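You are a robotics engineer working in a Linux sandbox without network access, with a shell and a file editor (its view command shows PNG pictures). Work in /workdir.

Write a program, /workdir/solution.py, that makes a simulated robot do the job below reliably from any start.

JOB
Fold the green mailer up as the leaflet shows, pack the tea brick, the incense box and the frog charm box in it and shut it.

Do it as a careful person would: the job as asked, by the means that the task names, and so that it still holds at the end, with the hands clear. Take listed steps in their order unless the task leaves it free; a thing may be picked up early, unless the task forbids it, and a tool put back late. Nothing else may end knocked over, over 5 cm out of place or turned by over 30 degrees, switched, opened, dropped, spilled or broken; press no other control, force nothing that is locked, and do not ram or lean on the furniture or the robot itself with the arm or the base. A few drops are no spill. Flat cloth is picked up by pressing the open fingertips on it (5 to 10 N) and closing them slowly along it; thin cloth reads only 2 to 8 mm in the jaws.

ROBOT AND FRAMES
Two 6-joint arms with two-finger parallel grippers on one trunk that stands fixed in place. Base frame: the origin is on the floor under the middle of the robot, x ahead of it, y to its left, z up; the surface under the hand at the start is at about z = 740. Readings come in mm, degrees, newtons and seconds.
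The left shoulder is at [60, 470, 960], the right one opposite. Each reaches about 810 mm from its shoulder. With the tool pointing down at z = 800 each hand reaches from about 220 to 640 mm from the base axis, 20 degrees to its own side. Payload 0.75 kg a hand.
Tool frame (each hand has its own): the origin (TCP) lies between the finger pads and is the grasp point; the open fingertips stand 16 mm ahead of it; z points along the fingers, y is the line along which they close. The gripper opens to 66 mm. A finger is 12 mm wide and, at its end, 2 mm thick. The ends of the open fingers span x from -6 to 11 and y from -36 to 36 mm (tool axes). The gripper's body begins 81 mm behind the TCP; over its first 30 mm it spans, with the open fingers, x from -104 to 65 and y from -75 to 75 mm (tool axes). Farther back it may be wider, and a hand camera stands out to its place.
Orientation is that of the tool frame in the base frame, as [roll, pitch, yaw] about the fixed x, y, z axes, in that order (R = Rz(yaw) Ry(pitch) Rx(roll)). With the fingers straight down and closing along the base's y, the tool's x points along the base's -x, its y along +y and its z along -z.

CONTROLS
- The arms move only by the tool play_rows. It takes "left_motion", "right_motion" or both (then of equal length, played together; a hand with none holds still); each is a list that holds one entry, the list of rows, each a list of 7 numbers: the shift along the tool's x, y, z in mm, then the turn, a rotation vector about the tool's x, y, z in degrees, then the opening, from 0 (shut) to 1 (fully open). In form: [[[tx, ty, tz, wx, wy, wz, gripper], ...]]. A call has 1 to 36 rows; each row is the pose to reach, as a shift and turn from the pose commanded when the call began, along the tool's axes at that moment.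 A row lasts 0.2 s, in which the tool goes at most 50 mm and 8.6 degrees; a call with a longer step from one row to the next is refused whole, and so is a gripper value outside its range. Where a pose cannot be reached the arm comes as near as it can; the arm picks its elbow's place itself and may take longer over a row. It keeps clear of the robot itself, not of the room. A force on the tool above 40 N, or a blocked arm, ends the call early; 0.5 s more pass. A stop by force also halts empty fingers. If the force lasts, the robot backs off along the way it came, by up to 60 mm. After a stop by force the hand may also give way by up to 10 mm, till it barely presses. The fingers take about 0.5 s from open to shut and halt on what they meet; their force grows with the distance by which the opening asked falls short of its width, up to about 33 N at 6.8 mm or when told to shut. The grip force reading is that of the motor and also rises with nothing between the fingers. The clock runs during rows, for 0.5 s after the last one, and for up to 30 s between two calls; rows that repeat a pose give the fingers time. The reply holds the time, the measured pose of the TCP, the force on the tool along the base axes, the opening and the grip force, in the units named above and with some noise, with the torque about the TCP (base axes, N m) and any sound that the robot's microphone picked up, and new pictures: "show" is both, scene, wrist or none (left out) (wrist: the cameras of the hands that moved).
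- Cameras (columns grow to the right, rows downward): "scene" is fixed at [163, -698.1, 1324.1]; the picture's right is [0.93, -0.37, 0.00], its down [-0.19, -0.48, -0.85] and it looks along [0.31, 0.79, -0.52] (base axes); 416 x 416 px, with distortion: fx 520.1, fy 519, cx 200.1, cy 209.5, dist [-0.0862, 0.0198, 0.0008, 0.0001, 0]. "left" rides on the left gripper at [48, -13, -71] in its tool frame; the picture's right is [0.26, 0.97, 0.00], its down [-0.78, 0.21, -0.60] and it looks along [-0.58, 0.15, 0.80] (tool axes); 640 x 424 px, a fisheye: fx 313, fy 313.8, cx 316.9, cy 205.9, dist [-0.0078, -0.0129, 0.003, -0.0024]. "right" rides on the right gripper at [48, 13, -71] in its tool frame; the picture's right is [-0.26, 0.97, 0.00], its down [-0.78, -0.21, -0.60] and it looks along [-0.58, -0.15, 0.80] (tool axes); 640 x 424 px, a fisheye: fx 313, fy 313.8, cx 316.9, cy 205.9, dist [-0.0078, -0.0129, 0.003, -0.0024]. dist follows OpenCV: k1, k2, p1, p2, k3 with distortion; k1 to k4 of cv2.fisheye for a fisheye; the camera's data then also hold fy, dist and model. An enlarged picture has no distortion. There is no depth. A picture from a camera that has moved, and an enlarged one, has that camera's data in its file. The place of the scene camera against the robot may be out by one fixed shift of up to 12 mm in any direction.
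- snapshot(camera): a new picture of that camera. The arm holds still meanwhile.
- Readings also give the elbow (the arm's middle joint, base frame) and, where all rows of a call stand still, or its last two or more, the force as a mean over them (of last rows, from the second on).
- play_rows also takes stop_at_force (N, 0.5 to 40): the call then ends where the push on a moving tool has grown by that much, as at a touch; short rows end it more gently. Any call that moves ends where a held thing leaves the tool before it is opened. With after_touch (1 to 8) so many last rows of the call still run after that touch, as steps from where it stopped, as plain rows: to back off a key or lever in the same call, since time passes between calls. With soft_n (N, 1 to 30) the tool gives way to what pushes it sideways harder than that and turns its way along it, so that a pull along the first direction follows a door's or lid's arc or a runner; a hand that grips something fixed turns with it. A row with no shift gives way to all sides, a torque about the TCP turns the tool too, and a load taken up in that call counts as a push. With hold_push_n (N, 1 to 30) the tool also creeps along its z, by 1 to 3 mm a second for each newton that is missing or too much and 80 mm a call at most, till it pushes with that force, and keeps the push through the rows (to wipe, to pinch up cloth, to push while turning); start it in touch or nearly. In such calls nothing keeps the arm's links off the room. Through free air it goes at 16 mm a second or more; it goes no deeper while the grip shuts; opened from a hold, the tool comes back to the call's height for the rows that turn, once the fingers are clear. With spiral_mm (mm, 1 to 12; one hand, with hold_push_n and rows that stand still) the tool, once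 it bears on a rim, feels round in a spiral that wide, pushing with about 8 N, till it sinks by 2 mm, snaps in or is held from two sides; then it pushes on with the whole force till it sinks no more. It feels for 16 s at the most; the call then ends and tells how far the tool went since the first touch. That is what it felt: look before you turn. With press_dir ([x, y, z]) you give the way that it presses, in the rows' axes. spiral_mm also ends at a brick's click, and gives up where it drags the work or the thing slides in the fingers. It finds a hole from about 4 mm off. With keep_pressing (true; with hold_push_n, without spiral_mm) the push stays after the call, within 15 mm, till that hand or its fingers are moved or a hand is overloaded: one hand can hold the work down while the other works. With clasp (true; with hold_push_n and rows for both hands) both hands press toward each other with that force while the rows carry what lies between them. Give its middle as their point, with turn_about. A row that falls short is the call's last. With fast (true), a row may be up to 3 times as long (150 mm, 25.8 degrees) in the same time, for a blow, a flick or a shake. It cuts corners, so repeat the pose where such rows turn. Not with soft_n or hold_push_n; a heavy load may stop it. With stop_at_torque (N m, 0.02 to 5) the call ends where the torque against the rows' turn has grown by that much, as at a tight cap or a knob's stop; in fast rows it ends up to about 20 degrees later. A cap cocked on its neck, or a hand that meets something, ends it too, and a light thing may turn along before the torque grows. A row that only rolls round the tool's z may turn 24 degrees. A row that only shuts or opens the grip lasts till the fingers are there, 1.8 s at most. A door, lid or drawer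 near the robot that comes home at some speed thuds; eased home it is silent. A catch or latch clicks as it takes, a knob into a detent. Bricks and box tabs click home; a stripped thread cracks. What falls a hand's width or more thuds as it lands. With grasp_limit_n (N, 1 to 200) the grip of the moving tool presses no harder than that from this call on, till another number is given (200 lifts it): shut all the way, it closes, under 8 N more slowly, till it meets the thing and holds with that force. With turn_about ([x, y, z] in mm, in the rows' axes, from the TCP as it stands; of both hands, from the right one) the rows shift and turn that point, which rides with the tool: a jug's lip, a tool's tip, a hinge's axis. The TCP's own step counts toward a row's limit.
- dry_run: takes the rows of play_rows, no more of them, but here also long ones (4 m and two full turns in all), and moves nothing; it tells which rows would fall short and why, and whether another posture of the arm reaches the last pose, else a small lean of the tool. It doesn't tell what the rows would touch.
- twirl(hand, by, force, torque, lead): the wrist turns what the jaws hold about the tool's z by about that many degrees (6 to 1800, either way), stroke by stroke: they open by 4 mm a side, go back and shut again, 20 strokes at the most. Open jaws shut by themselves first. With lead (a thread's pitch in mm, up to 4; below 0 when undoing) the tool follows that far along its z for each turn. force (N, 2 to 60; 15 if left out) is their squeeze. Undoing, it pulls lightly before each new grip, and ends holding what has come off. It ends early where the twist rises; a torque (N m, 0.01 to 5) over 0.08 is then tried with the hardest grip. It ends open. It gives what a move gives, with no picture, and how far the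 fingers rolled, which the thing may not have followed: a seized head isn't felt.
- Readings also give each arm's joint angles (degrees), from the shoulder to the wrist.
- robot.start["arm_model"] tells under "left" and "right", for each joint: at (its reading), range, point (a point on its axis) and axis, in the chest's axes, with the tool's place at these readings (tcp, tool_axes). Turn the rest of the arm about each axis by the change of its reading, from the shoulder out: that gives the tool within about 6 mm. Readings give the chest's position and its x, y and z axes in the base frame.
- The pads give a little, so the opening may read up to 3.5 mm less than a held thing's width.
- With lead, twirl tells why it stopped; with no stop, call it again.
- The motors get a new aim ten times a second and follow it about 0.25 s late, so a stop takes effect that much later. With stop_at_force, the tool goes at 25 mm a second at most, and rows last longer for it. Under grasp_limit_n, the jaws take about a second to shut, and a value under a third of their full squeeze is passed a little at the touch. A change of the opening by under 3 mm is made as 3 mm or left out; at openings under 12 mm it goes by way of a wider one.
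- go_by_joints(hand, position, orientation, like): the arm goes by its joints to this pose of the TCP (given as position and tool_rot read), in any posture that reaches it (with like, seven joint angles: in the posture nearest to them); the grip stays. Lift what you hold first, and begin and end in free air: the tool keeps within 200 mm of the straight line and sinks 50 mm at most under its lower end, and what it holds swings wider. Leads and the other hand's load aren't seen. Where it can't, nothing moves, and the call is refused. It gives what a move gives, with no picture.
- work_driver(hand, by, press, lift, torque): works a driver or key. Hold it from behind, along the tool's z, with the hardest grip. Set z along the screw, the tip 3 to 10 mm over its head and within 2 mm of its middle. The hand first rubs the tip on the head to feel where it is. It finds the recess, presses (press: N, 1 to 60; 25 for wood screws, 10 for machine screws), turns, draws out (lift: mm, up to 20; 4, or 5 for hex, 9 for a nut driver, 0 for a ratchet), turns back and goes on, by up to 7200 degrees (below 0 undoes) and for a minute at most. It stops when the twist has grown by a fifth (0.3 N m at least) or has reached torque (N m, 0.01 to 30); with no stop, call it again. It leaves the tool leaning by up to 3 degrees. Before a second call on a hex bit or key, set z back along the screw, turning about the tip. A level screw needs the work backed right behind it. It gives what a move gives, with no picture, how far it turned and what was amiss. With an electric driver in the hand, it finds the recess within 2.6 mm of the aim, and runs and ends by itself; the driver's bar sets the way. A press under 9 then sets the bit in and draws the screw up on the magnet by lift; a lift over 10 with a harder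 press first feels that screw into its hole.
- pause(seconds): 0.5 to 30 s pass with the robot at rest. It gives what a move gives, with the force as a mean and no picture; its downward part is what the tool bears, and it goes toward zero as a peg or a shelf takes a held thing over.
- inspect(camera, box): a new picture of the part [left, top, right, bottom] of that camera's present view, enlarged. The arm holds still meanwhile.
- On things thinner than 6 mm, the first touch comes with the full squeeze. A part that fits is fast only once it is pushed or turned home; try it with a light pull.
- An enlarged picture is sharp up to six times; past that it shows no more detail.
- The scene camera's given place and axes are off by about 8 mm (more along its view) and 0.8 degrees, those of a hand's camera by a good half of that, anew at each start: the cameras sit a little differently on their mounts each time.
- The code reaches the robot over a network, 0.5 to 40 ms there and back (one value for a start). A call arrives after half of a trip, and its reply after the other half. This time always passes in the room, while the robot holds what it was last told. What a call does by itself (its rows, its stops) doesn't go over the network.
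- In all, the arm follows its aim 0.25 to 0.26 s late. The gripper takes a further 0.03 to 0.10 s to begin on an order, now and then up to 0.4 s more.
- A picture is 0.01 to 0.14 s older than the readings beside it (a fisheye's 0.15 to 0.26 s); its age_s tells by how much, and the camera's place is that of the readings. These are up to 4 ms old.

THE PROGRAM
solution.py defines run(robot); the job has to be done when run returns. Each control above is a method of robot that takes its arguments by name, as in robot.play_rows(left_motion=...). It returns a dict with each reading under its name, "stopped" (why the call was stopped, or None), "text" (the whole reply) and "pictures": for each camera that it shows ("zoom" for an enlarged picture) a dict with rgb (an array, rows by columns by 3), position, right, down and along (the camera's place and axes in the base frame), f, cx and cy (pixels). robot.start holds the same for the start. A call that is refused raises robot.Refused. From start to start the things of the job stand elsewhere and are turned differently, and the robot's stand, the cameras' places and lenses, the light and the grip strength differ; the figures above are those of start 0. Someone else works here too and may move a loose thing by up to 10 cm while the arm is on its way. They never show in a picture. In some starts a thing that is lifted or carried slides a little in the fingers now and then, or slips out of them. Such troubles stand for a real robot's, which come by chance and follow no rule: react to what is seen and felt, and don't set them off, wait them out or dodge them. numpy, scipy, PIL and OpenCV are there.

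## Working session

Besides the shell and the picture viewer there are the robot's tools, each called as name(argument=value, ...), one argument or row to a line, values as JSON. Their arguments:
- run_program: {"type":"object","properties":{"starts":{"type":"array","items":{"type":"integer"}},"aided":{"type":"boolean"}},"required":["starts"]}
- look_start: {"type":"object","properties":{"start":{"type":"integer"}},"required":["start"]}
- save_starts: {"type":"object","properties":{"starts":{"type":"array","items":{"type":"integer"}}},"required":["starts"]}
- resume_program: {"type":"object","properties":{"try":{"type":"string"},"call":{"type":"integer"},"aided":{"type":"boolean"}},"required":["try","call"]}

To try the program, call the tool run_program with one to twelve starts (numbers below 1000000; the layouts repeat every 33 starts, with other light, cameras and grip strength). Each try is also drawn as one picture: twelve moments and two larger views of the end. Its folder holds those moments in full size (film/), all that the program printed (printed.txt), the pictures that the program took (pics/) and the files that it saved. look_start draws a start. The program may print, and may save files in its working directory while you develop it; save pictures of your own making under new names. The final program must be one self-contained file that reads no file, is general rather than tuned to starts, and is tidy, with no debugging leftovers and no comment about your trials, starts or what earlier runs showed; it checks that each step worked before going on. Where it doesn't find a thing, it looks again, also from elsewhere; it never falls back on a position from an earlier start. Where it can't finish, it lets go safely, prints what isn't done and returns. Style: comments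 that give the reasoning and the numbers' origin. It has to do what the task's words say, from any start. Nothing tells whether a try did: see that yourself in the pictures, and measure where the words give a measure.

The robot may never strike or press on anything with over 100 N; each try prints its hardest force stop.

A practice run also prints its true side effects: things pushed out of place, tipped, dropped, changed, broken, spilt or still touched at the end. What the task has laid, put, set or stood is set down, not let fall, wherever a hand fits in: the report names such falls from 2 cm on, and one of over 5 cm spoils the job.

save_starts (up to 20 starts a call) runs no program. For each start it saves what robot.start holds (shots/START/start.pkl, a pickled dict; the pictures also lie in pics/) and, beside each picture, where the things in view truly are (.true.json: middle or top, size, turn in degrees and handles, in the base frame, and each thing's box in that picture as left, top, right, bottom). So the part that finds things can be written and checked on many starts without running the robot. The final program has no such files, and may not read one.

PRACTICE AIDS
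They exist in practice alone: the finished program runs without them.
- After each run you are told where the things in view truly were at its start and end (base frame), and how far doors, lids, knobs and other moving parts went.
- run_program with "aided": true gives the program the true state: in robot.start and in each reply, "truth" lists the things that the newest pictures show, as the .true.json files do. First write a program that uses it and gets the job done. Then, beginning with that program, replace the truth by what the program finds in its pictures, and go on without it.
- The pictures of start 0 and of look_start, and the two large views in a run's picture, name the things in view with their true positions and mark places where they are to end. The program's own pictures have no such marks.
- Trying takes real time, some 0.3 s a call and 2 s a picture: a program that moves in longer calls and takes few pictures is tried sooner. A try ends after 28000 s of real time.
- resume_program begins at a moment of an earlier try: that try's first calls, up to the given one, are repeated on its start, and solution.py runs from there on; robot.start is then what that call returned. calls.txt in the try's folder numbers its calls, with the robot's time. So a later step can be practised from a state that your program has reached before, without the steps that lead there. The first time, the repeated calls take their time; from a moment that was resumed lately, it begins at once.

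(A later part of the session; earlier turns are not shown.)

```bash
cd /workdir; cat > solution.py <<'E'
def run(robot):
    print(robot.start['text'])
E
cat > tmp/sc.py <<'E'
import glob,re,collections
rows=[]
for f in sorted(glob.glob('/workdir/runs/*/trace.txt')):
    n=int(f.split('/')[-2][:3])
    if n<95: continue
    L=open(f).read().split('\n'); cur=None
    for i,l in enumerate(L):
        m=re.match(r'\d+ # (.*?) (-?1) stage (\d) \[(\d+)',l)
        if m: cur=m.groups()
        if 'choose' in l: ch=l.split('choose')[1].split(')')[0]+')'
        if ' loaded ' in l and cur and cur[0].startswith('lifting the front'):
            up=[x for x in L[i+1:i+4] if ' up at' in x]
            nxt=[x for x in L[i+1:i+14] if '# lifting the front' in x]
            ok=nxt and 'stage 1' in nxt[0]
            rows.append((ok,f.split('/')[-2],cur[1],cur[3],ch,l.split('loaded')[1].split('| m')[0],up and (re.findall(r'gap [\d.]+',up[0])+re.findall(r'front=\d+',up[0]))))
print(len(rows),collections.Counter((r[3],bool(r[0])) for r in rows))
print(collections.Counter((r[4],r[2],bool(r[0])) for r in rows))
bad={r[1] for r in rows if not r[0]}
for r in rows:
    if r[1] in bad: print(*r)
print()
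for r in [r for r in rows if r[1] not in bad][::3]: print(*r)
E
python3 tmp/sc.py; sed -n 108,140p src/c_card.py
```

```text
98 Counter({('0', True): 50, ('0', False): 23, ('1', True): 21, ('1', False): 2, ('2', True): 2})
Counter({(' (90, 0)', '-1', True): 36, (' (90, 0)', '1', True): 29, (' (90, 0)', '1', False): 11, (' (90, 0)', '-1', False): 9, (' (-90, 12)', '1', True): 3, (' (-90, 12)', '1', False): 3, (' (-90, 12)', '-1', True): 2, (' (-90, 0)', '-1', True): 2, (' (-90, 12)', '-1', False): 1, (' (-90, 0)', '1', True): 1, (' (-90, 0)', '-1', False): 1})
False 103_start14 -1 0  (-90, 12)  at -92 46 6 miss 0.3 0.8 0.0 F -12 -1 7 gap 50.4 | oF 8 6 25  ['gap 25.3', 'front=11']
True 103_start14 -1 1  (-90, 12)  at -93 46 4 miss -3.4 1.0 -0.3 F -18 -1 14 gap 40.0 | oF 7 1 22  ['gap 23.7', 'front=67']
False 103_start21 1 0  (90, 0)  at -96 47 4 miss -4.7 0.5 -0.9 F -19 -0 7 gap 41.8 | oF 7 2 21  ['gap 0.0', 'front=5']
True 103_start21 1 1  (90, 0)  at -96 46 4 miss -4.2 0.5 -0.4 F -18 1 11 gap 39.8 | oF 9 1 20  ['gap 29.1', 'front=64']
False 103_start29 1 0  (90, 0)  at -92 45 6 miss 0.1 0.8 -0.3 F -9 -0 5 gap 53.6 | oF 6 4 22  ['gap 28.1', 'front=10']
True 103_start29 1 1  (90, 0)  at -93 46 5 miss -3.0 0.8 -0.4 F -23 3 9 gap 41.4 | oF 8 1 22  ['gap 12.6', 'front=73']
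False 103_start5 -1 0  (90, 0)  at -96 46 3 miss -4.5 0.4 -0.3 F -18 -0 11 gap 39.1 | oF 7 4 26  ['gap 0.0']
True 103_start5 -1 1  (90, 0)  at -91 46 5 miss 1.1 0.3 -0.5 F -11 -0 2 gap 50.7 | oF 8 3 24  ['gap 42.1', 'front=59']
False 108_start55 -1 0  (90, 0)  at -97 46 3 miss -4.6 0.7 -0.9 F -17 1 13 gap 37.6 | oF 7 -1 18  ['gap 0.0']
True 108_start55 -1 1  (90, 0)  at -99 46 2 miss -5.2 0.3 -1.0 F -18 1 12 gap 33.2 | oF 9 0 22  ['gap 3.6', 'front=70']
False 109_start33 -1 0  (90, 0)  at -95 46 4 miss -3.6 0.3 -0.8 F -17 1 16 gap 44.2 | oF 8 3 20  ['gap 0.0']
True 109_start33 -1 1  (90, 0)  at -96 46 4 miss -3.8 0.5 -0.5 F -17 1 11 gap 42.6 | oF 10 2 23  ['gap 14.7', 'front=70']
False 109_start37 1 0  (90, 0)  at -95 46 2 miss -3.5 0.5 -0.5 F -17 -2 18 gap 42.0 | oF 8 -3 21  ['gap 0.0', 'front=6']
True 109_start37 1 1  (90, 0)  at -96 46 2 miss -4.1 0.2 -0.6 F -18 -0 9 gap 38.7 | oF 8 -2 22  ['gap 6.4', 'front=73']
False 109_start41 1 0  (90, 0)  at -96 48 3 miss -4.3 1.1 -0.6 F -20 1 12 gap 38.5 | oF 8 8 21  ['gap 0.0', 'front=4']
True 109_start41 1 1  (90, 0)  at -98 47 3 miss -3.9 1.1 -0.4 F -16 -0 7 gap 35.1 | oF 9 1 23  ['gap 24.8', 'front=66']
False 109_start43 1 0  (90, 0)  at -93 45 5 miss 0.7 -0.1 -0.3 F -10 -0 7 gap 49.0 | oF 7 4 25  ['gap 20.6', 'front=8']
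True 109_start43 1 1  (90, 0)  at -93 45 4 miss -2.7 -0.2 -0.5 F -16 -1 11 gap 43.8 | oF 9 3 27  ['gap 12.6', 'front=72']
False 110_start56 -1 0  (90, 0)  at -91 45 5 miss 1.3 1.0 0.3 F -6 0 5 gap 49.9 | oF 6 -2 23  ['gap 15.3', 'front=4']
True 110_start56 -1 1  (90, 0)  at -92 48 5 miss 1.5 2.3 0.9 F -8 1 2 gap 47.3 | oF 7 -6 24  ['gap 28.1', 'front=64']
False 110_start64 -1 0  (-90, 0)  at -91 46 5 miss 1.2 -0.0 -0.2 F -8 -0 5 gap 52.5 | oF 6 -1 20  ['gap 26.7', 'front=9']
True 110_start64 -1 1  (90, 0)  at -90 47 6 miss 2.6 2.1 0.8 F -10 1 3 gap 50.5 | oF 9 -2 23  ['gap 24.9', 'front=64']
False 115_start67 1 0  (90, 0)  at -98 46 3 miss -4.4 0.3 -0.6 F -16 -1 14 gap 38.4 | oF 9 4 22  ['gap 0.8', 'front=4']
True 115_start67 1 1  (90, 0)  at -96 45 3 miss -4.0 0.4 -0.8 F -18 1 11 gap 41.2 | oF 10 2 23  ['gap 11.2', 'front=74']
False 115_start69 1 0  (-90, 12)  at -97 46 5 miss -3.6 -0.0 -0.6 F -17 -0 12 gap 38.4 | oF 8 0 22  ['gap 0.0', 'front=3']
True 115_start69 1 1  (-90, 12)  at -98 44 4 miss -5.1 -0.9 -0.7 F -23 1 9 gap 36.5 | oF 11 -1 24  ['gap 6.7', 'front=74']
False 119_start92 -1 0  (90, 0)  at -90 46 5 miss 1.6 0.9 0.4 F -9 -0 3 gap 51.5 | oF 8 3 22  ['gap 4.8']
True 119_start92 -1 1  (90, 0)  at -92 46 5 miss 0.3 -0.1 -0.3 F -11 -1 2 gap 46.9 | oF 9 -0 23  ['gap 40.0', 'front=60']
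False 122_start100 1 0  (90, 0)  at -96 47 3 miss -3.3 1.0 -0.6 F -21 1 10 gap 42.0 | oF 8 6 22  ['gap 0.0', 'front=6']
True 122_start100 1 1  (90, 0)  at -95 46 3 miss -3.0 0.8 -0.4 F -18 0 14 gap 39.3 | oF 9 4 21  ['gap 10.2', 'front=73']
False 122_start102 1 0  (-90, 12)  at -97 47 5 miss -3.6 0.6 -0.3 F -18 -0 13 gap 38.4 | oF 7 7 20  ['gap 0.0', 'front=4']
True 122_start102 1 1  (-90, 12)  at -96 45 5 miss -4.6 -0.2 -0.3 F -21 2 10 gap 39.9 | oF 9 1 22  ['gap 32.8', 'front=66']
False 122_start105 1 0  (90, 0)  at -97 46 4 miss -4.3 1.1 -0.4 F -16 1 11 gap 41.8 | oF 7 1 20  ['gap 0.0']
False 122_start105 1 1  (-90, 12)  at -96 46 5 miss -3.6 0.2 -0.5 F -17 -0 15 gap 38.3 | oF 8 1 19  ['gap 0.0', 'front=4']
True 122_start105 1 2  (90, 0)  at -96 46 4 miss -4.4 1.1 -0.7 F -22 2 7 gap 41.6 | oF 9 3 20  ['gap 26.4', 'front=69']
False 122_start106 1 0  (90, 0)  at -96 47 5 miss -3.8 1.7 -0.5 F -18 2 13 gap 44.1 | oF 7 11 24  ['gap 1.5', 'front=4']
True 122_start106 1 1  (90, 0)  at -98 45 4 miss -4.3 0.2 -1.0 F -20 1 16 gap 37.6 | oF 8 -2 25  ['gap 23.0', 'front=65']
False 122_start107 1 0  (90, 0)  at -95 45 3 miss -3.2 0.2 -0.6 F -15 0 12 gap 44.2 | oF 7 3 25  ['gap 5.5', 'front=3']
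True 122_start107 1 1  (90, 0)  at -93 45 4 miss -1.1 0.6 -1.0 F -11 0 7 gap 48.2 | oF 9 4 27  ['gap 25.0', 'front=69']
False 122_start108 -1 0  (90, 0)  at -96 46 3 miss -4.1 0.6 -0.7 F -17 1 16 gap 37.6 | oF 8 4 25  ['gap 0.0']
True 122_start108 -1 1  (90, 0)  at -94 46 3 miss -3.6 0.5 -0.7 F -19 2 13 gap 42.4 | oF 10 5 26  ['gap 31.3', 'front=65']
False 122_start109 1 0  (90, 0)  at -91 46 5 miss 0.7 0.5 -0.1 F -10 0 5 gap 52.6 | oF 8 -3 27  ['gap 12.0', 'front=10']
True 122_start109 1 1  (90, 0)  at -88 46 7 miss 3.0 0.3 1.3 F -11 -0 3 gap 54.3 | oF 9 -0 29  ['gap 35.1', 'front=62']
False 122_start99 -1 0  (90, 0)  at -95 46 3 miss -3.9 0.3 -0.6 F -18 1 10 gap 42.2 | oF 9 4 26  ['gap 0.3']
True 122_start99 -1 1  (90, 0)  at -95 46 3 miss -3.7 0.4 -0.5 F -20 1 16 gap 39.7 | oF 9 3 27  ['gap 25.6', 'front=25']
False 135_start412 -1 0  (90, 0)  at -96 46 3 miss -4.0 0.8 -0.6 F -17 1 9 gap 40.3 | oF 8 4 20  ['gap 0.0']
False 135_start412 -1 1  (90, 0)  at -97 45 2 miss -4.2 0.2 -0.7 F -17 -0 11 gap 37.7 | oF 8 -1 20  ['gap 0.4', 'front=2']
True 135_start412 -1 2  (90, 0)  at -96 46 3 miss -3.3 0.2 -0.4 F -20 1 8 gap 38.9 | oF 10 0 23  ['gap 12.6', 'front=73']

True 103_start0 -1 0  (90, 0)  at -94 45 5 miss -3.3 0.3 -0.3 F -15 0 16 gap 44.0 | oF 9 8 28  ['gap 43.5', 'front=62']
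True 103_start4 1 0  (90, 0)  at -92 46 6 miss -0.9 0.6 -0.0 F -11 1 5 gap 50.7 | oF 8 -1 24  ['gap 45.0', 'front=59']
True 104_start39 1 0  (90, 0)  at -96 47 5 miss -3.8 0.4 -0.5 F -16 -0 18 gap 54.0 | oF 8 2 21  ['gap 47.8', 'front=55']
True 104_start44 -1 0  (90, 0)  at -95 46 4 miss -3.6 0.7 -1.3 F -14 1 9 gap 45.1 | oF 8 1 28  ['gap 42.9', 'front=61']
True 108_start49 -1 0  (90, 0)  at -97 45 2 miss -3.5 0.5 -0.5 F -17 -1 14 gap 37.4 | oF 7 3 25  ['gap 15.4', 'front=26']
True 108_start61 -1 0  (90, 0)  at -96 45 3 miss -4.5 0.5 -0.9 F -19 2 10 gap 42.7 | oF 8 -2 24  ['gap 46.9', 'front=58']
True 109_start38 -1 0  (90, 0)  at -96 45 3 miss -4.0 0.3 -2.1 F -14 -0 7 gap 41.9 | oF 8 -0 23  ['gap 38.8', 'front=62']
True 110_start50 1 0  (90, 0)  at -96 47 3 miss -3.9 1.4 -0.8 F -17 1 8 gap 40.0 | oF 8 3 23  ['gap 14.1', 'front=24']
True 110_start58 -1 0  (-90, 0)  at -95 46 3 miss -1.8 -0.3 -0.7 F -14 0 5 gap 46.7 | oF 7 -4 22  ['gap 44.1', 'front=61']
True 110_start65 -1 0  (90, 0)  at -96 47 3 miss -4.1 1.1 -0.6 F -14 2 11 gap 40.0 | oF 8 1 25  ['gap 39.1', 'front=61']
True 115_start75 -1 0  (90, 0)  at -97 46 3 miss -4.5 0.5 -0.6 F -18 -0 14 gap 41.2 | oF 7 7 27  ['gap 9.4', 'front=26']
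True 115_start81 -1 0  (90, 0)  at -90 50 6 miss 1.2 3.9 0.4 F -10 1 1 gap 51.0 | oF 7 -7 29  ['gap 25.2', 'front=20']
True 119_start115 -1 0  (90, 0)  at -94 45 3 miss -2.6 -0.3 -0.3 F -14 -1 6 gap 45.4 | oF 7 4 22  ['gap 40.1', 'front=62']
True 119_start90 1 0  (90, 0)  at -92 46 5 miss -1.3 0.1 -0.5 F -15 -0 8 gap 51.8 | oF 7 8 20  ['gap 49.0', 'front=59']
True 119_start96 -1 0  (90, 0)  at -95 47 4 miss -3.8 0.6 -0.7 F -16 -1 10 gap 45.1 | oF 8 1 27  ['gap 29.6', 'front=26']
True 122_start103 1 0  (90, 0)  at -96 46 2 miss -3.6 0.7 -0.6 F -15 -0 12 gap 40.0 | oF 7 -1 26  ['gap 38.2', 'front=61']
True 135_start284466 1 0  (90, 0)  at -93 46 5 miss -2.2 0.6 -0.9 F -15 -1 6 gap 49.6 | oF 7 2 20  ['gap 42.8', 'front=62']
        self.x, self.y, self.yaw = x, y, yaw
        self.folds = {**dict.fromkeys(PANELS, 0.0), **dict(folds)}

    @property
    def origin(self):
        return vec(self.x, self.y, TABLE)

    def changed(self, changes):
        """A copy with other values for 'x', 'y', 'yaw' or folds."""
        place = [changes.get(k, getattr(self, k)) for k in ('x', 'y', 'yaw')]
        return Mailer(*place, {name: changes.get(name, fold) for name, fold in self.folds.items()})

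    def value(self, key):
        return self.folds[key] if key in self.folds else getattr(self, key)

    def placements(self):
        return folded(self.folds, rz(self.yaw), self.origin)

    def cloud(self, without=()):
        placed = self.placements()
        return np.vstack([points @ placed[name][0].T + placed[name][1] for name, points in PANEL_POINTS.items()
                          if name not in without] + [np.zeros((0, 3))])


CREASING_FORCES = (16, 23, 29)  # in steps: the readings are a quarter too high, and the robot stops at 40 N
ASIDE = (0, 12, -12, 24, -24)
STANCES = list(itertools.product((90, -90), ASIDE))  # in which the jaws close across a flap's edge
FRONT_FLAP = Flap(['front'], 'front', (-117.8, 45))
TUCK_FLAP = Flap(['tuck'], 'tuck', (TUCK_END, 20))
INNER_FLAP = Flap(SIDE_CREASES[1:], ('inner', 1), (22, INNER_END))


class Item:
```

resume_program(
  try="134_start284466",
  call=282,
)

```text
start 284466: the program ran to its end; ended at 806 s after 0 calls; force stops 0; side effects: post box is still touched; picture: runs/136_start284466/film.png
truly, at the start (base frame, mm): green mailer middle [260.0, 7.0, 741.0], turned -93.0 degrees; tea brick middle [424.0, 247.0, 748.0], turned -97.0 degrees; green mailer inside top [264.0, 6.0, 743.0], turned -93.0 degrees; incense box middle [340.0, -283.0, 748.0], turned -109.0 degrees; frog charm box middle [465.0, -219.0, 748.0], turned 24.0 degrees; green mailer right back ear middle [336.0, -105.0, 741.0], turned to 0.0 degrees (shut 90.0, open 0.0); green mailer right lid wing middle [419.0, -105.0, 741.0], turned to 0.0 degrees (shut 90.0, open 0.0); green mailer left back ear middle [348.0, 108.0, 741.0], turned to 0.0 degrees (shut 90.0, open 0.0); green mailer right inner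 wall middle [248.0, -188.0, 741.0], turned to -0.0 degrees (shut 90.0, open 0.0); green mailer left outer wall middle [267.0, 128.0, 741.0], turned to -0.0 degrees (shut 90.0, open 0.0); green mailer left wall top middle [269.0, 165.0, 741.0], turned to -0.0 degrees (shut 90.0, open 0.0); green mailer right wall top middle [250.0, -152.0, 741.0], turned to -0.0 degrees (shut 90.0, open 0.0); green mailer left inner wall middle [271.0, 201.0, 741.0], turned to -0.0 degrees (shut 90.0, open 0.0); green mailer right outer wall middle [252.0, -115.0, 741.0], turned to -0.0 degrees (shut 90.0, open 0.0); green mailer left lid wing middle [431.0, 98.0, 741.0], turned to 0.0 degrees (shut 90.0, open 0.0); green mailer back wall middle [344.0, 1.0, 741.0], turned to -0.0 degrees (shut 90.0, open 0.0)
truly, at the end (base frame, mm): green mailer middle [413.0, 2.0, 741.0], turned -87.0 degrees; tea brick middle [501.0, 250.0, 748.0], turned -45.0 degrees; green mailer inside top [417.0, 2.0, 743.0], turned -87.0 degrees; incense box middle [298.0, -290.0, 748.0], turned -90.0 degrees; frog charm box middle [499.0, -288.0, 748.0], turned 91.0 degrees; green mailer front wall middle [360.0, 0.0, 775.0], turned to 86.4 degrees (shut 90.0, open 0.0); green mailer back wall middle [474.0, 5.0, 773.0], turned to 71.3 degrees (shut 90.0, open 0.0); green mailer right outer wall middle [419.0, -120.0, 742.0], turned to 0.0 degrees (shut 90.0, open 0.0); green mailer right front ear middle [361.0, -107.0, 773.0], turned to -11.4 degrees (shut 90.0, open 0.0); green mailer right back ear middle [483.0, -102.0, 770.0], turned to -13.1 degrees (shut 90.0, open 0.0); green mailer right wall top middle [420.0, -157.0, 742.0], turned to -0.1 degrees (shut 90.0, open 0.0); green mailer lid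 middle [500.0, 6.0, 851.0], turned to 0.4 degrees (shut 90.0, open 0.0); green mailer left back ear middle [449.0, 88.0, 779.0], turned to 90.2 degrees (shut 90.0, open 0.0); green mailer right lid wing middle [505.0, -96.0, 851.0], turned to 0.1 degrees (shut 90.0, open 0.0); green mailer right inner wall middle [422.0, -193.0, 742.0], turned to 0.1 degrees (shut 90.0, open 0.0); green mailer left front ear middle [351.0, 106.0, 773.0], turned to -11.4 degrees (shut 90.0, open 0.0)
truly, parts that move: green mailer right back ear turns from 90 (shut) to 0 (open) degrees: 0 at the start, -31.6 to 0.1 on the way, -13.1 at the end; green mailer right lid wing turns from 90 (shut) to 0 (open) degrees: 0 at the start, 0 to 0.1 on the way, 0.1 at the end; green mailer left back ear turns from 90 (shut) to 0 (open) degrees: 0 at the start, -31.6 to 170.4 on the way, 90.2 at the end; green mailer right inner wall turns from 90 (shut) to 0 (open) degrees: -0 at the start, -0 to 0.1 on the way, 0.1 at the end; green mailer left outer wall turns from 90 (shut) to 0 (open) degrees: -0 at the start, -2.1 to 0.1 on the way, 0 at the end; green mailer left wall top turns from 90 (shut) to 0 (open) degrees: -0 at the start, -0.2 to 2 on the way, 0.2 at the end; green mailer right wall top turns from 90 (shut) to 0 (open) degrees: -0 at the start, -0.1 to 0.1 on the way, -0.1 at the end; green mailer left inner wall turns from 90 (shut) to 0 (open) degrees: -0 at the start, -0 to 0.2 on the way, 0.2 at the end
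time: 805.7
left_position: [72.1, 316.2, 1592.7]
left_tool_rot: [-42.5, 28.6, -150.7]
left_wrist_force: [1.5, 0.6, -3.7]
left_ft_torque: [0.07, -0.06, -0.1]
left_finger_gap: 34.0
left_finger_force: 0.0
left_joint angles: [11.7, -43.7, 0.0, 78.8, 107.0, 50.8, 5.0]
left_elbow: [-101.1, 503.1, 1218.1]
left hand out of reach, approached as far as the arm can: row 22 (row 22: the arm can't take that pose from this posture; short by 7.0 mm and 1.0 degrees)
right_position: [414.4, -35.7, 761.0]
right_tool_rot: [-167.8, -7.8, 3.8]
right_wrist_force: [2.1, 2.7, 15.6]
right_ft_torque: [0.03, 0.01, -0.01]
right_finger_gap: 0.0
right_finger_force: 23.7
right_joint angles: [49.7, 47.4, 0.0, 76.0, 4.4, 42.5, -137.8]
right_elbow: [229.0, -271.0, 1119.1]
left joints allow a turn about the tool's z of: [270.0, -170.0]
chest position: [-0.2, -0.1, 959.8]
chest axes: [[1.0, 0.0, 0.0002], [0.0, 1.0, -0.0001], [-0.0002, 0.0001, 1.0]]
```

```bash
cd /workdir; awk 'NR>=96{printf "%s:%s:%s  ", $1,$2,substr($4,1,2)}' runs/134_start412/calls.txt; echo; awk 'NR>=96 && NR<145{printf "%s:%s:%s  ", $1,$2,substr($4,1,2)}' runs/135_start412/calls.txt; echo; ls runs/134_start412/pics | grep png | tail -18; grep errors runs/135_start412/trace.txt; python3 - <<'E'
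import pickle,numpy as np
L=pickle.load(open('/workdir/runs/135_start412/log.pkl','rb'))
for e in L:
    if 108<=e['n']<=140 and 'right_position' in e and e['right_position'][2]<830: print(e['n'],e['right_position'],e['right_tool_rot'],e['right_wrist_force'],e['right_finger_gap'],e['right_finger_force'],e['left_position'],e['left_wrist_force'])
E
sed -n 84,104p src/c_card.py
```

```text
96:267.0:sn  97:271.8:pl  98:275.9:pl  99:275.9:sn  100:280.3:pl  101:280.4:sn  102:280.5:sn  103:285.5:pl  104:287.5:pl  105:289.8:pl  106:291.3:pl  107:291.4:sn  108:299.3:pl  109:301.4:pl  110:304.0:pl  111:305.5:pl  112:306.9:pl  113:310.0:pl  114:311.3:pl  115:313.3:pl  116:318.4:pl  117:320.2:pl  118:322.3:pl  119:329.9:pl  120:329.9:sn  121:338.5:pl  122:340.6:pl  123:343.2:pl  124:344.7:pl  125:347.3:pl  126:348.6:pl  127:350.5:pl  128:355.7:pl  129:357.5:pl  130:359.6:pl  131:367.2:pl  132:367.2:sn  133:375.6:pl  134:377.7:pl  135:380.2:pl  136:381.8:pl  137:384.3:pl  138:385.7:pl  139:387.6:pl  140:392.8:pl  141:394.6:pl  142:396.7:pl  143:404.3:pl  144:404.3:sn  145:412.7:pl  146:414.8:pl  147:417.4:pl  148:418.9:pl  149:421.5:pl  150:423.0:pl  151:424.9:pl  152:430.2:pl  153:431.9:pl  154:434.1:pl  155:441.2:pl  156:441.3:sn  157:449.6:pl  158:451.7:pl  159:454.2:pl  160:455.8:pl  161:458.3:pl  162:459.7:pl  163:461.6:pl  164:466.8:pl  165:468.6:pl  166:470.7:pl  167:477.9:pl  168:477.9:sn  169:486.2:pl  170:488.4:pl  171:490.9:pl  172:492.4:pl  173:495.0:pl  174:496.3:pl  175:498.3:pl  176:503.6:pl  177:505.3:pl  178:507.4:pl  179:514.7:pl  180:514.8:sn  181:517.1:pl  182:519.2:pl  183:523.6:pl  
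96:268.0:sn  97:272.7:pl  98:276.9:pl  99:276.9:sn  100:281.3:pl  101:281.3:sn  102:281.4:sn  103:286.8:pl  104:288.7:pl  105:291.1:pl  106:292.6:pl  107:292.6:sn  108:300.6:pl  109:302.7:pl  110:305.2:pl  111:306.8:pl  112:309.8:pl  113:311.2:pl  114:313.1:pl  115:318.3:pl  116:320.1:pl  117:322.2:pl  118:329.8:pl  119:329.8:sn  120:338.3:pl  121:340.4:pl  122:343.0:pl  123:344.5:pl  124:347.6:pl  125:348.9:pl  126:350.9:pl  127:356.1:pl  128:357.8:pl  129:360.0:pl  130:367.5:pl  131:367.6:sn  132:375.9:pl  133:378.0:pl  134:380.6:pl  135:382.1:pl  136:384.6:pl  137:386.0:pl  138:387.9:pl  139:392.9:pl  140:394.7:pl  141:396.8:pl  142:404.4:pl  143:404.5:sn  144:407.1:pl  
092_left.png
093_right.png
104_left.png
105_right.png
116_left.png
117_right.png
119_left.png
123_right.png
126_left.png
129_left.png
130_right.png
135_right.png
150_right.png
164_right.png
178_right.png
191_right.png
204_right.png
218_right.png
54 errors left [-1.4 -0.  -0.   3.2  0.7  0.7  3.   2.6  0.5  8.6 -4.6 -9.2 -0.1  0.  -0.5] watch [-0.1  0.6 -1.1 -0.2  0.  -0. ]
54 errors right [-0.4  0.2 -0.7  2.9 -2.3 -0.5 -3.  -2.6 -1.4 -3.1 -1.2 -1.   0.1 -0.2 -0.5] watch [-0.4  0.  -0.1  0.1 -0.  -0.1]
108 [310.8, -120.8, 821.0] [-172.4, -2.8, -45.1] [-1.4, -2.0, -0.7] 65.9 0.1 [383.0, -17.1, 751.2] [3.7, -4.4, 22.1]
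109 [309.4, -119.3, 774.2] [-172.3, -2.5, -44.8] [0.0, -0.1, -1.1] 65.9 0.2 [383.0, -17.1, 751.2] [4.4, -4.6, 19.4]
110 [309.9, -119.3, 760.3] [-172.2, -2.7, -44.5] [0.3, 0.3, -0.9] 65.9 0.0 [383.0, -17.1, 751.2] [3.0, -4.6, 20.3]
111 [309.8, -119.8, 760.2] [-172.2, -2.7, -44.5] [1.9, 2.0, 6.4] 65.9 0.0 [383.0, -17.1, 751.2] [0.0, -0.9, 19.3]
112 [308.2, -122.2, 758.2] [-172.8, -2.7, -44.4] [-3.5, -4.5, 4.7] 42.2 2.1 [383.1, -16.8, 751.3] [0.4, -0.8, 19.8]
113 [308.2, -122.3, 758.2] [-172.8, -2.7, -44.4] [-3.8, -4.6, 7.7] 42.2 2.6 [383.1, -16.9, 751.3] [10.0, 2.9, 20.5]
114 [307.8, -122.5, 757.9] [-173.0, -2.8, -44.6] [-11.7, -11.9, 9.0] 40.3 7.5 [383.2, -16.8, 751.1] [8.2, 2.9, 20.4]
115 [335.9, -100.2, 811.7] [-170.6, -3.1, -44.8] [0.4, -0.1, -1.5] 0.0 24.8 [383.0, -16.6, 751.2] [8.1, 2.8, 20.9]
116 [330.1, -103.5, 809.4] [-172.0, -2.9, -45.0] [1.9, 1.8, -1.1] 65.9 0.1 [383.0, -16.4, 751.3] [-2.7, 2.9, 19.5]
120 [312.8, -119.0, 820.4] [-172.3, -3.0, -44.4] [0.7, -0.3, -0.5] 65.9 0.0 [383.1, -16.5, 751.2] [-1.0, 3.0, 21.9]
121 [312.1, -118.4, 773.8] [-172.1, -2.6, -44.4] [0.2, 1.1, 0.6] 65.9 0.1 [383.1, -16.5, 751.2] [-1.0, 1.7, 22.4]
122 [311.3, -118.4, 760.2] [-172.3, -2.4, -44.5] [-0.5, -1.0, 0.8] 65.9 0.1 [383.1, -16.5, 751.2] [-0.6, 1.2, 21.8]
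123 [311.5, -118.7, 760.3] [-172.3, -2.5, -44.6] [3.0, 3.9, 8.2] 65.9 0.0 [383.2, -16.5, 751.2] [-1.3, 0.4, 20.6]
124 [309.3, -121.3, 758.2] [-172.9, -2.7, -44.6] [-4.8, -5.2, 5.1] 39.6 2.8 [383.3, -16.3, 751.2] [-0.6, 1.3, 22.3]
125 [309.1, -121.4, 758.0] [-173.0, -2.7, -44.5] [-4.0, -4.1, 4.0] 39.6 2.2 [383.3, -16.5, 751.2] [4.6, 7.4, 20.8]
126 [308.6, -121.2, 757.4] [-173.1, -2.6, -44.7] [-12.1, -11.5, 11.4] 37.7 8.2 [383.3, -16.4, 751.1] [5.5, 6.3, 20.2]
127 [338.2, -98.9, 812.6] [-170.5, -2.9, -44.7] [-1.1, -0.8, -1.0] 0.4 0.0 [383.2, -16.4, 751.2] [5.3, 6.8, 21.8]
128 [332.5, -101.4, 811.0] [-171.8, -2.6, -45.0] [1.9, 2.2, -1.1] 65.5 0.1 [383.2, -16.3, 751.0] [3.4, -2.7, 24.6]
132 [314.7, -118.4, 820.2] [-172.4, -2.8, -44.0] [1.2, 2.6, 0.0] 65.5 0.1 [383.1, -16.3, 751.1] [1.4, -1.8, 21.8]
133 [313.6, -119.0, 772.8] [-172.4, -2.5, -43.5] [-0.1, 0.5, -0.1] 65.5 0.1 [383.1, -16.3, 751.1] [1.2, -0.9, 21.3]
134 [313.7, -118.8, 760.2] [-172.5, -2.5, -43.7] [0.9, 1.1, 0.3] 65.5 0.0 [383.1, -16.3, 751.1] [1.5, -2.4, 22.5]
135 [313.8, -119.1, 760.3] [-172.4, -2.6, -43.7] [1.7, 3.1, 9.0] 65.1 0.0 [383.1, -16.3, 751.1] [2.4, -2.6, 21.3]
136 [311.8, -121.3, 757.6] [-173.2, -2.4, -43.5] [-5.5, -5.1, 7.9] 39.2 3.0 [383.2, -16.1, 751.1] [1.4, -1.4, 21.4]
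137 [311.7, -121.4, 757.6] [-173.2, -2.4, -43.5] [-4.8, -4.7, 8.6] 39.2 2.9 [383.2, -16.3, 751.1] [7.6, 6.5, 21.6]
138 [311.7, -121.1, 757.5] [-173.1, -2.7, -43.8] [-13.4, -14.5, 7.6] 38.9 7.9 [383.2, -16.3, 751.0] [7.2, 6.5, 23.1]
139 [337.9, -99.9, 808.6] [-171.1, -2.7, -44.0] [-3.2, -2.3, -2.0] 12.6 1.1 [383.1, -16.3, 751.1] [8.0, 6.6, 22.6]
140 [334.7, -101.9, 808.0] [-171.9, -2.9, -43.9] [2.8, 3.8, -0.3] 65.9 0.2 [383.1, -16.1, 751.1] [-0.9, 0.4, 20.5]
    return .57 * max(angle - 10, 0)


class Flap:
    """Creases that are bent together, and the point of a panel's cut edge by which they are worked."""

    def __init__(self, creases, panel, edge):
        self.creases, self.panel, self.edge = creases, panel, edge
        self.way = PANELS[panel][1]

    def along(self, angle):
        """The way from the crease to the edge, when the flap is bent by `angle`."""
        return self.way * cos(angle) + UP * sin(angle)

    def tool(self, stance, lean):
        """A hand that leans the flap's way. The stance tells how far it looks, and leans, to the left of that."""
        look, aside = stance
        return turn(np.cross(UP, self.way) * lean) @ rz(atan2(self.way[1], self.way[0])) @ upright(look, 0, aside)


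class Mailer:
```

```bash
cd /workdir; cat > solution.py <<'E'
def run(robot):
    print([l for l in robot.start['text'].split('\n') if any(w in l for w in('_position','_rot','_force','_gap'))])
    robot.snapshot(camera='right')
    robot.inspect(camera='scene',box=[120,130,260,270])
E
```

```text
(no output)
```

resume_program(
  try="134_start412",
  call=163,
)

```text
start 412: the program ran to its end; ended at 462 s after 2 calls; force stops 0; side effects: post box is still touched; post box front is still touched; picture: runs/137_start412/film.png
truly, at the start (base frame, mm): green mailer middle [330.0, -129.0, 741.0], turned -86.0 degrees; tea brick middle [437.0, 205.0, 748.0], turned -101.0 degrees; green mailer inside top [334.0, -129.0, 743.0], turned -86.0 degrees; incense box middle [341.0, -417.0, 748.0], turned -5.0 degrees; frog charm box middle [468.0, -385.0, 748.0], turned -30.0 degrees; green mailer left outer wall middle [321.0, -8.0, 741.0], turned to -0.0 degrees (shut 90.0, open 0.0); green mailer left front ear middle [240.0, -29.0, 741.0], turned to -0.0 degrees (shut 90.0, open 0.0); green mailer left wall top middle [318.0, 29.0, 741.0], turned to -0.0 degrees (shut 90.0, open 0.0); green mailer left inner wall middle [315.0, 65.0, 741.0], turned to -0.0 degrees (shut 90.0, open 0.0); green mailer left back ear middle [404.0, -16.0, 741.0], turned to 0.0 degrees (shut 90.0, open 0.0); green mailer front wall middle [247.0, -136.0, 741.0], turned to 0.0 degrees (shut 90.0, open 0.0); green mailer back wall middle [414.0, -123.0, 741.0], turned to -0.0 degrees (shut 90.0, open 0.0); green mailer left lid wing middle [488.0, -15.0, 741.0], turned to 0.0 degrees (shut 90.0, open 0.0); green mailer right inner wall middle [345.0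, -323.0, 741.0], turned to -0.0 degrees (shut 90.0, open 0.0); green mailer right wall top middle [342.0, -288.0, 741.0], turned to -0.0 degrees (shut 90.0, open 0.0); green mailer right front ear middle [256.0, -242.0, 741.0], turned to -0.0 degrees (shut 90.0, open 0.0)
truly, at the end (base frame, mm): green mailer middle [353.0, -13.0, 741.0], turned -45.0 degrees; tea brick middle [288.0, 288.0, 748.0], turned -90.0 degrees; green mailer inside top [356.0, -11.0, 743.0], turned -45.0 degrees; incense box middle [341.0, -417.0, 748.0], turned -5.0 degrees; frog charm box middle [468.0, -385.0, 748.0], turned -30.0 degrees; green mailer front wall middle [294.0, -73.0, 741.0], turned to -0.0 degrees (shut 90.0, open 0.0); green mailer back wall middle [412.0, 46.0, 742.0], turned to 0.0 degrees (shut 90.0, open 0.0); green mailer right front ear middle [371.0, -147.0, 742.0], turned to 0.0 degrees (shut 90.0, open 0.0); green mailer right back ear middle [487.0, -30.0, 742.0], turned to 0.1 degrees (shut 90.0, open 0.0); green mailer right outer wall middle [440.0, -99.0, 742.0], turned to 0.1 degrees (shut 90.0, open 0.0); green mailer right wall top middle [466.0, -125.0, 742.0], turned to 0.3 degrees (shut 90.0, open 0.0); green mailer lid middle [470.0, 105.0, 742.0], turned to -0.0 degrees (shut 90.0, open 0.0); green mailer left back ear middle [335.0, 121.0, 742.0], turned to 0.1 degrees (shut 90.0, open 0.0); green mailer left outer wall middle [266.0, 72.0, 742.0], turned to 0.3 degrees (shut 90.0, open 0.0); green mailer left front ear middle [219.0, 3.0, 742.0], turned to 0.0 degrees (shut 90.0, open 0.0); green mailer right lid wing middle [542.0, 33.0, 742.0], turned to 0.0 degrees (shut 90.0, open 0.0)
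truly, parts that move: green mailer left outer wall turns from 90 (shut) to 0 (open) degrees: -0 at the start, -0 to 0.4 on the way, 0.3 at the end; green mailer left front ear turns from 90 (shut) to 0 (open) degrees: -0 at the start, -0 to -0 on the way, 0 at the end; green mailer left wall top turns from 90 (shut) to 0 (open) degrees: -0 at the start, -0 to 0.3 on the way, 0.3 at the end; green mailer left inner wall turns from 90 (shut) to 0 (open) degrees: -0 at the start, -0 to 0.1 on the way, 0.1 at the end; green mailer left back ear turns from 90 (shut) to 0 (open) degrees: 0 at the start, 0 to 0.1 on the way, 0.1 at the end; green mailer front wall turns from 90 (shut) to 0 (open) degrees: 0 at the start, 0 to 0.2 on the way, -0 at the end; green mailer back wall turns from 90 (shut) to 0 (open) degrees: -0 at the start, -0 to -0 on the way, 0 at the end; green mailer left lid wing turns from 90 (shut) to 0 (open) degrees: 0 at the start, 0 to 0 on the way, 0 at the end
['left_position: [383.3, -15.9, 751.1]', 'left_tool_rot: [164.7, -28.4, -76.7]', 'left_wrist_force: [10.3, 6.6, 22.5]', 'left_finger_gap: 0.0', 'left_finger_force: 26.1', 'right_position: [315.5, -121.6, 757.4]', 'right_tool_rot: [-173.1, -2.5, -42.3]', 'right_wrist_force: [-14.2, -13.5, 14.1]', 'right_finger_gap: 37.7', 'right_finger_force: 9.8']
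```

```bash
cd /workdir; ls runs/137_start412/pics | tail -5; python3 - <<'E'
from PIL import Image
import glob
f=sorted(glob.glob('/workdir/runs/137_start412/pics/*.png'))[-2:]
a=Image.open(f[0]); b=Image.open(f[1]); print(a.size,b.size)
a=a.crop((160,120,520,380)).resize((1080,780),Image.LANCZOS); b=b.resize((780,780))
c=Image.new('RGB',(1860,780)); c.paste(a,(0,0)); c.paste(b,(1080,0)); c.resize((1400,587)).save('/workdir/tmp/v.png')
E
grep -n "scoop(FRONT" dev/src_*/j_plan.py dev/solution_0*.py 2>/dev/null | awk -F'scoop' '{print $2}' | uniq -c; ls dev | grep solution_ | tr '\n' ' '
```

```text
201_right.json
201_right.png
202_zoom.json
202_zoom.png
(640, 424) (416, 416)
      1 (FRONT_FLAP, 45, [(22, 35)], 10 + 3 * n),
     15 (FRONT_FLAP, 50, [(22, 35)], 12 + 1.5 * n),
solution_124.py solution_126.py solution_128.py solution_134.py 
```

View /workdir/tmp/v.png

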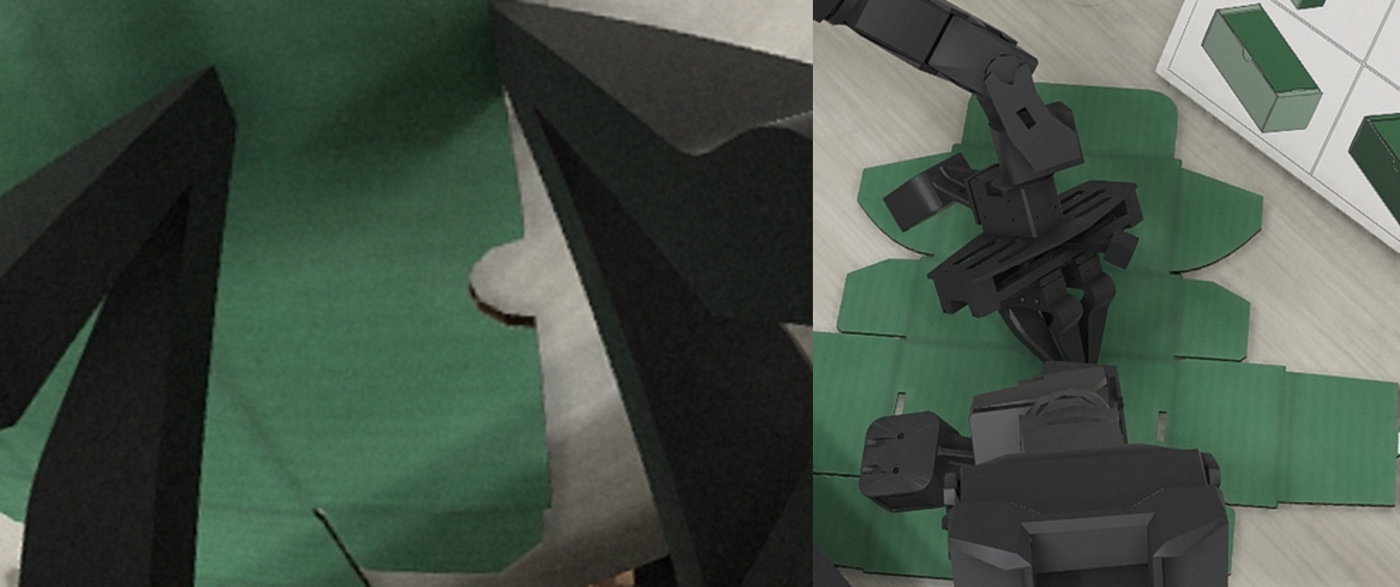

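```bash
cd /workdir; cat > solution.py <<'E'
import numpy as np
from scipy.spatial.transform import Rotation
def run(robot):
    r=robot.start; p0=np.array(r['right_position']); w=np.array([.707,.707,0])
    for k in range(16):
        R=Rotation.from_euler('xyz',r['right_tool_rot'],degrees=True).as_matrix()
        r=robot.play_rows(right_motion=[[[*(R.T@[0,0,1.]).tolist(),0,0,0,0]]],show='wrist')
        t={x['name']:x for x in r.get('truth',[])}
        d=np.array(r['right_position'])-p0; F=np.array(r['right_wrist_force'])
        print(k,'dx %.1f dz %.1f Fx %.0f Fz %.0f'%(d@w,d[2],F@w,F[2]),r['right_finger_gap'],r['right_finger_force'],r['right_tool_rot'][0],t.get('green mailer front wall',{}).get('now'))
E
```

```text
(no output)
```

resume_program(
  try="134_start412",
  call=163,
  aided=true,
)

```text
start 412: the program ran to its end; ended at 474 s after 16 calls; force stops 0; side effects: post box is still touched; post box front is still touched; picture: runs/138_start412/film.png
truly, at the start (base frame, mm): green mailer middle [330.0, -129.0, 741.0], turned -86.0 degrees; tea brick middle [437.0, 205.0, 748.0], turned -101.0 degrees; green mailer inside top [334.0, -129.0, 743.0], turned -86.0 degrees; incense box middle [341.0, -417.0, 748.0], turned -5.0 degrees; frog charm box middle [468.0, -385.0, 748.0], turned -30.0 degrees; green mailer left outer wall middle [321.0, -8.0, 741.0], turned to -0.0 degrees (shut 90.0, open 0.0); green mailer left front ear middle [240.0, -29.0, 741.0], turned to -0.0 degrees (shut 90.0, open 0.0); green mailer left wall top middle [318.0, 29.0, 741.0], turned to -0.0 degrees (shut 90.0, open 0.0); green mailer left inner wall middle [315.0, 65.0, 741.0], turned to -0.0 degrees (shut 90.0, open 0.0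); green mailer left back ear middle [404.0, -16.0, 741.0], turned to 0.0 degrees (shut 90.0, open 0.0); green mailer front wall middle [247.0, -136.0, 741.0], turned to 0.0 degrees (shut 90.0, open 0.0); green mailer back wall middle [414.0, -123.0, 741.0], turned to -0.0 degrees (shut 90.0, open 0.0); green mailer left lid wing middle [488.0, -15.0, 741.0], turned to 0.0 degrees (shut 90.0, open 0.0); green mailer right inner wall middle [345.0, -323.0, 741.0], turned to -0.0 degrees (shut 90.0, open 0.0); green mailer right wall top middle [342.0, -288.0, 741.0], turned to -0.0 degrees (shut 90.0, open 0.0); green mailer right front ear middle [256.0, -242.0, 741.0], turned to -0.0 degrees (shut 90.0, open 0.0)
truly, at the end (base frame, mm): green mailer middle [353.0, -13.0, 741.0], turned -45.0 degrees; tea brick middle [288.0, 288.0, 748.0], turned -90.0 degrees; incense box middle [341.0, -417.0, 748.0], turned -5.0 degrees; frog charm box middle [468.0, -385.0, 748.0], turned -30.0 degrees; green mailer front wall middle [294.0, -73.0, 742.0], turned to 1.3 degrees (shut 90.0, open 0.0); green mailer back wall middle [412.0, 46.0, 742.0], turned to 0.0 degrees (shut 90.0, open 0.0); green mailer right front ear middle [371.0, -147.0, 742.0], turned to 0.0 degrees (shut 90.0, open 0.0); green mailer right outer wall middle [440.0, -99.0, 742.0], turned to 0.1 degrees (shut 90.0, open 0.0); green mailer right back ear middle [487.0, -30.0, 742.0], turned to 0.1 degrees (shut 90.0, open 0.0); green mailer right wall top middle [466.0, -125.0, 742.0], turned to 0.3 degrees (shut 90.0, open 0.0); green mailer lid middle [470.0, 105.0, 742.0], turned to -0.0 degrees (shut 90.0, open 0.0); green mailer left back ear middle [335.0, 121.0, 742.0], turned to 0.1 degrees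 (shut 90.0, open 0.0); green mailer left outer wall middle [266.0, 72.0, 742.0], turned to 0.3 degrees (shut 90.0, open 0.0); green mailer left front ear middle [219.0, 3.0, 742.0], turned to 0.0 degrees (shut 90.0, open 0.0); green mailer right lid wing middle [542.0, 33.0, 742.0], turned to 0.0 degrees (shut 90.0, open 0.0); green mailer right inner wall middle [491.0, -150.0, 742.0], turned to 0.1 degrees (shut 90.0, open 0.0)
truly, parts that move: green mailer left outer wall turns from 90 (shut) to 0 (open) degrees: -0 at the start, -0 to 0.3 on the way, 0.3 at the end; green mailer left front ear turns from 90 (shut) to 0 (open) degrees: -0 at the start, -0 to -0 on the way, 0 at the end; green mailer left wall top turns from 90 (shut) to 0 (open) degrees: -0 at the start, -0 to -0 on the way, -0 at the end; green mailer left inner wall turns from 90 (shut) to 0 (open) degrees: -0 at the start, -0 to -0 on the way, -0 at the end; green mailer left back ear turns from 90 (shut) to 0 (open) degrees: 0 at the start, 0 to 0.1 on the way, 0.1 at the end; green mailer front wall turns from 90 (shut) to 0 (open) degrees: 0 at the start, 0 to 1.3 on the way, 1.3 at the end; green mailer back wall turns from 90 (shut) to 0 (open) degrees: -0 at the start, -0 to -0 on the way, 0 at the end; green mailer left lid wing turns from 90 (shut) to 0 (open) degrees: 0 at the start, 0 to 0 on the way, 0 at the end
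0 dx 0.0 dz 0.0 Fx -21 Fz 11 37.7 10.1 -173.1 -0.0
1 dx 0.0 dz 0.0 Fx -21 Fz 9 37.7 9.8 -173.1 0.0
2 dx -0.1 dz 0.0 Fx -20 Fz 7 37.4 9.3 -173.1 0.0
3 dx -0.1 dz -0.1 Fx -18 Fz 5 37.4 9.4 -173.1 0.0
4 dx -0.2 dz -0.1 Fx -18 Fz 3 37.4 8.8 -173.1 0.0
5 dx -0.3 dz -0.1 Fx -15 Fz 2 37.4 7.9 -173.2 0.0
6 dx -0.4 dz -0.1 Fx -16 Fz -1 37.0 8.2 -173.2 0.0
7 dx -0.4 dz -0.1 Fx -14 Fz -2 37.0 7.9 -173.2 0.1
8 dx -0.5 dz 0.0 Fx -14 Fz -2 36.6 7.4 -173.2 0.1
9 dx -0.6 dz 0.0 Fx -12 Fz -2 36.6 6.7 -173.2 0.2
10 dx -0.6 dz 0.1 Fx -13 Fz -2 36.6 7.0 -173.3 0.3
11 dx -1.0 dz 0.3 Fx -12 Fz -3 36.3 6.2 -173.3 0.4
12 dx -2.8 dz 0.3 Fx -13 Fz -4 32.2 6.4 -173.8 0.9
13 dx -2.8 dz 0.5 Fx -12 Fz -3 32.6 7.1 -173.8 1.0
14 dx -2.7 dz 0.6 Fx -12 Fz -4 32.6 7.5 -173.8 1.1
15 dx -2.7 dz 0.8 Fx -12 Fz -4 32.6 7.3 -173.8 1.3
```

```bash
cd /workdir; cat > solution.py <<'E'
import numpy as np
from scipy.spatial.transform import Rotation
def run(robot):
    r=robot.start; p0=np.array(r['right_position']); w=np.array([.707,.707,0])
    for k,s in enumerate([4,4,4,4]+[1]*18):
        R=Rotation.from_euler('xyz',r['right_tool_rot'],degrees=True).as_matrix()
        r=robot.play_rows(right_motion=[[[*(R.T@[0,0,s]).tolist(),0,0,0,0]]],show='wrist')
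        t={x['name']:x for x in r.get('truth',[])}
        d=np.array(r['right_position'])-p0; F=np.array(r['right_wrist_force'])
        print(k,'dx %.1f dz %.1f Fx %.0f Fz %.0f'%(d@w,d[2],F@w,F[2]),r['right_finger_gap'],r['right_finger_force'],t.get('green mailer front wall',{}).get('now'))
        if r['right_finger_gap']<5: break
E
```

```text
(no output)
```

resume_program(
  try="134_start412",
  call=163,
  aided=true,
)

```text
start 412: the program ran to its end; ended at 480 s after 22 calls; force stops 0; side effects: post box is still touched; post box front is still touched; picture: runs/139_start412/film.png
truly, at the start (base frame, mm): green mailer middle [330.0, -129.0, 741.0], turned -86.0 degrees; tea brick middle [437.0, 205.0, 748.0], turned -101.0 degrees; green mailer inside top [334.0, -129.0, 743.0], turned -86.0 degrees; incense box middle [341.0, -417.0, 748.0], turned -5.0 degrees; frog charm box middle [468.0, -385.0, 748.0], turned -30.0 degrees; green mailer left outer wall middle [321.0, -8.0, 741.0], turned to -0.0 degrees (shut 90.0, open 0.0); green mailer left front ear middle [240.0, -29.0, 741.0], turned to -0.0 degrees (shut 90.0, open 0.0); green mailer left wall top middle [318.0, 29.0, 741.0], turned to -0.0 degrees (shut 90.0, open 0.0); green mailer left inner wall middle [315.0, 65.0, 741.0], turned to -0.0 degrees (shut 90.0, open 0.0); green mailer left back ear middle [404.0, -16.0, 741.0], turned to 0.0 degrees (shut 90.0, open 0.0); green mailer front wall middle [247.0, -136.0, 741.0], turned to 0.0 degrees (shut 90.0, open 0.0); green mailer back wall middle [414.0, -123.0, 741.0], turned to -0.0 degrees (shut 90.0, open 0.0); green mailer left lid wing middle [488.0, -15.0, 741.0], turned to 0.0 degrees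 (shut 90.0, open 0.0); green mailer right inner wall middle [345.0, -323.0, 741.0], turned to -0.0 degrees (shut 90.0, open 0.0); green mailer right wall top middle [342.0, -288.0, 741.0], turned to -0.0 degrees (shut 90.0, open 0.0); green mailer right front ear middle [256.0, -242.0, 741.0], turned to -0.0 degrees (shut 90.0, open 0.0)
truly, at the end (base frame, mm): green mailer middle [353.0, -14.0, 741.0], turned -45.0 degrees; tea brick middle [288.0, 288.0, 748.0], turned -90.0 degrees; incense box middle [341.0, -417.0, 748.0], turned -5.0 degrees; frog charm box middle [468.0, -385.0, 748.0], turned -30.0 degrees; green mailer front wall middle [295.0, -72.0, 751.0], turned to 17.3 degrees (shut 90.0, open 0.0); green mailer back wall middle [412.0, 46.0, 742.0], turned to 0.0 degrees (shut 90.0, open 0.0); green mailer right front ear middle [372.0, -146.0, 751.0], turned to 0.0 degrees (shut 90.0, open 0.0); green mailer right outer wall middle [440.0, -99.0, 742.0], turned to 0.1 degrees (shut 90.0, open 0.0); green mailer right back ear middle [487.0, -30.0, 742.0], turned to 0.1 degrees (shut 90.0, open 0.0); green mailer right wall top middle [466.0, -125.0, 742.0], turned to 0.3 degrees (shut 90.0, open 0.0); green mailer lid middle [470.0, 105.0, 742.0], turned to -0.0 degrees (shut 90.0, open 0.0); green mailer left back ear middle [334.0, 120.0, 742.0], turned to 0.1 degrees (shut 90.0, open 0.0); green mailer left outer wall middle [266.0, 72.0, 742.0], turned to 0.3 degrees (shut 90.0, open 0.0); green mailer left front ear middle [220.0, 4.0, 751.0], turned to 0.0 degrees (shut 90.0, open 0.0); green mailer right lid wing middle [542.0, 33.0, 742.0], turned to 0.0 degrees (shut 90.0, open 0.0); green mailer right inner wall middle [492.0, -150.0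, 742.0], turned to 0.1 degrees (shut 90.0, open 0.0)
truly, parts that move: green mailer left outer wall turns from 90 (shut) to 0 (open) degrees: -0 at the start, -0 to 0.3 on the way, 0.3 at the end; green mailer left front ear turns from 90 (shut) to 0 (open) degrees: -0 at the start, -0 to -0 on the way, 0 at the end; green mailer left wall top turns from 90 (shut) to 0 (open) degrees: -0 at the start, -0 to -0 on the way, -0 at the end; green mailer left inner wall turns from 90 (shut) to 0 (open) degrees: -0 at the start, -0 to -0 on the way, -0 at the end; green mailer left back ear turns from 90 (shut) to 0 (open) degrees: 0 at the start, 0 to 0.1 on the way, 0.1 at the end; green mailer front wall turns from 90 (shut) to 0 (open) degrees: 0 at the start, 0 to 17.3 on the way, 17.3 at the end; green mailer back wall turns from 90 (shut) to 0 (open) degrees: -0 at the start, -0 to -0 on the way, 0 at the end; green mailer left lid wing turns from 90 (shut) to 0 (open) degrees: 0 at the start, 0 to 0 on the way, 0 at the end
0 dx -0.1 dz -0.1 Fx -18 Fz 8 37.7 9.8 -0.0
1 dx -0.4 dz -0.2 Fx -15 Fz 1 37.0 7.9 0.0
2 dx -1.1 dz -0.4 Fx -10 Fz -4 36.3 5.5 0.1
3 dx -2.3 dz 1.6 Fx -9 Fz -4 33.3 6.2 2.2
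4 dx -2.4 dz 2.6 Fx -9 Fz -5 32.9 6.2 2.8
5 dx -2.4 dz 3.3 Fx -9 Fz -4 32.9 6.1 3.6
6 dx -2.8 dz 4.1 Fx -11 Fz -4 31.4 5.8 4.4
7 dx -2.7 dz 4.4 Fx -12 Fz -5 31.8 6.0 4.6
8 dx -2.7 dz 4.6 Fx -11 Fz -4 31.8 5.9 4.8
9 dx -2.7 dz 5.6 Fx -11 Fz -5 31.8 5.7 5.7
10 dx -2.7 dz 7.1 Fx -9 Fz -4 31.8 7.0 6.8
11 dx -2.5 dz 8.5 Fx -9 Fz -4 31.8 6.5 7.9
12 dx -2.4 dz 8.9 Fx -10 Fz -5 31.8 6.2 8.2
13 dx -2.3 dz 10.4 Fx -9 Fz -5 31.4 5.6 9.6
14 dx -2.3 dz 10.9 Fx -10 Fz -5 31.4 5.3 10.0
15 dx -2.1 dz 11.4 Fx -9 Fz -5 31.4 5.5 10.6
16 dx -2.3 dz 13.1 Fx -10 Fz -5 30.3 6.3 12.1
17 dx -2.3 dz 13.5 Fx -10 Fz -5 30.3 5.9 12.5
18 dx -2.0 dz 15.0 Fx -10 Fz -5 30.3 4.8 13.9
19 dx -1.8 dz 16.2 Fx -9 Fz -5 30.3 6.4 14.7
20 dx -2.1 dz 17.4 Fx -10 Fz -5 28.9 6.0 16.2
21 dx -1.8 dz 18.9 Fx -9 Fz -4 28.9 6.0 17.3
```

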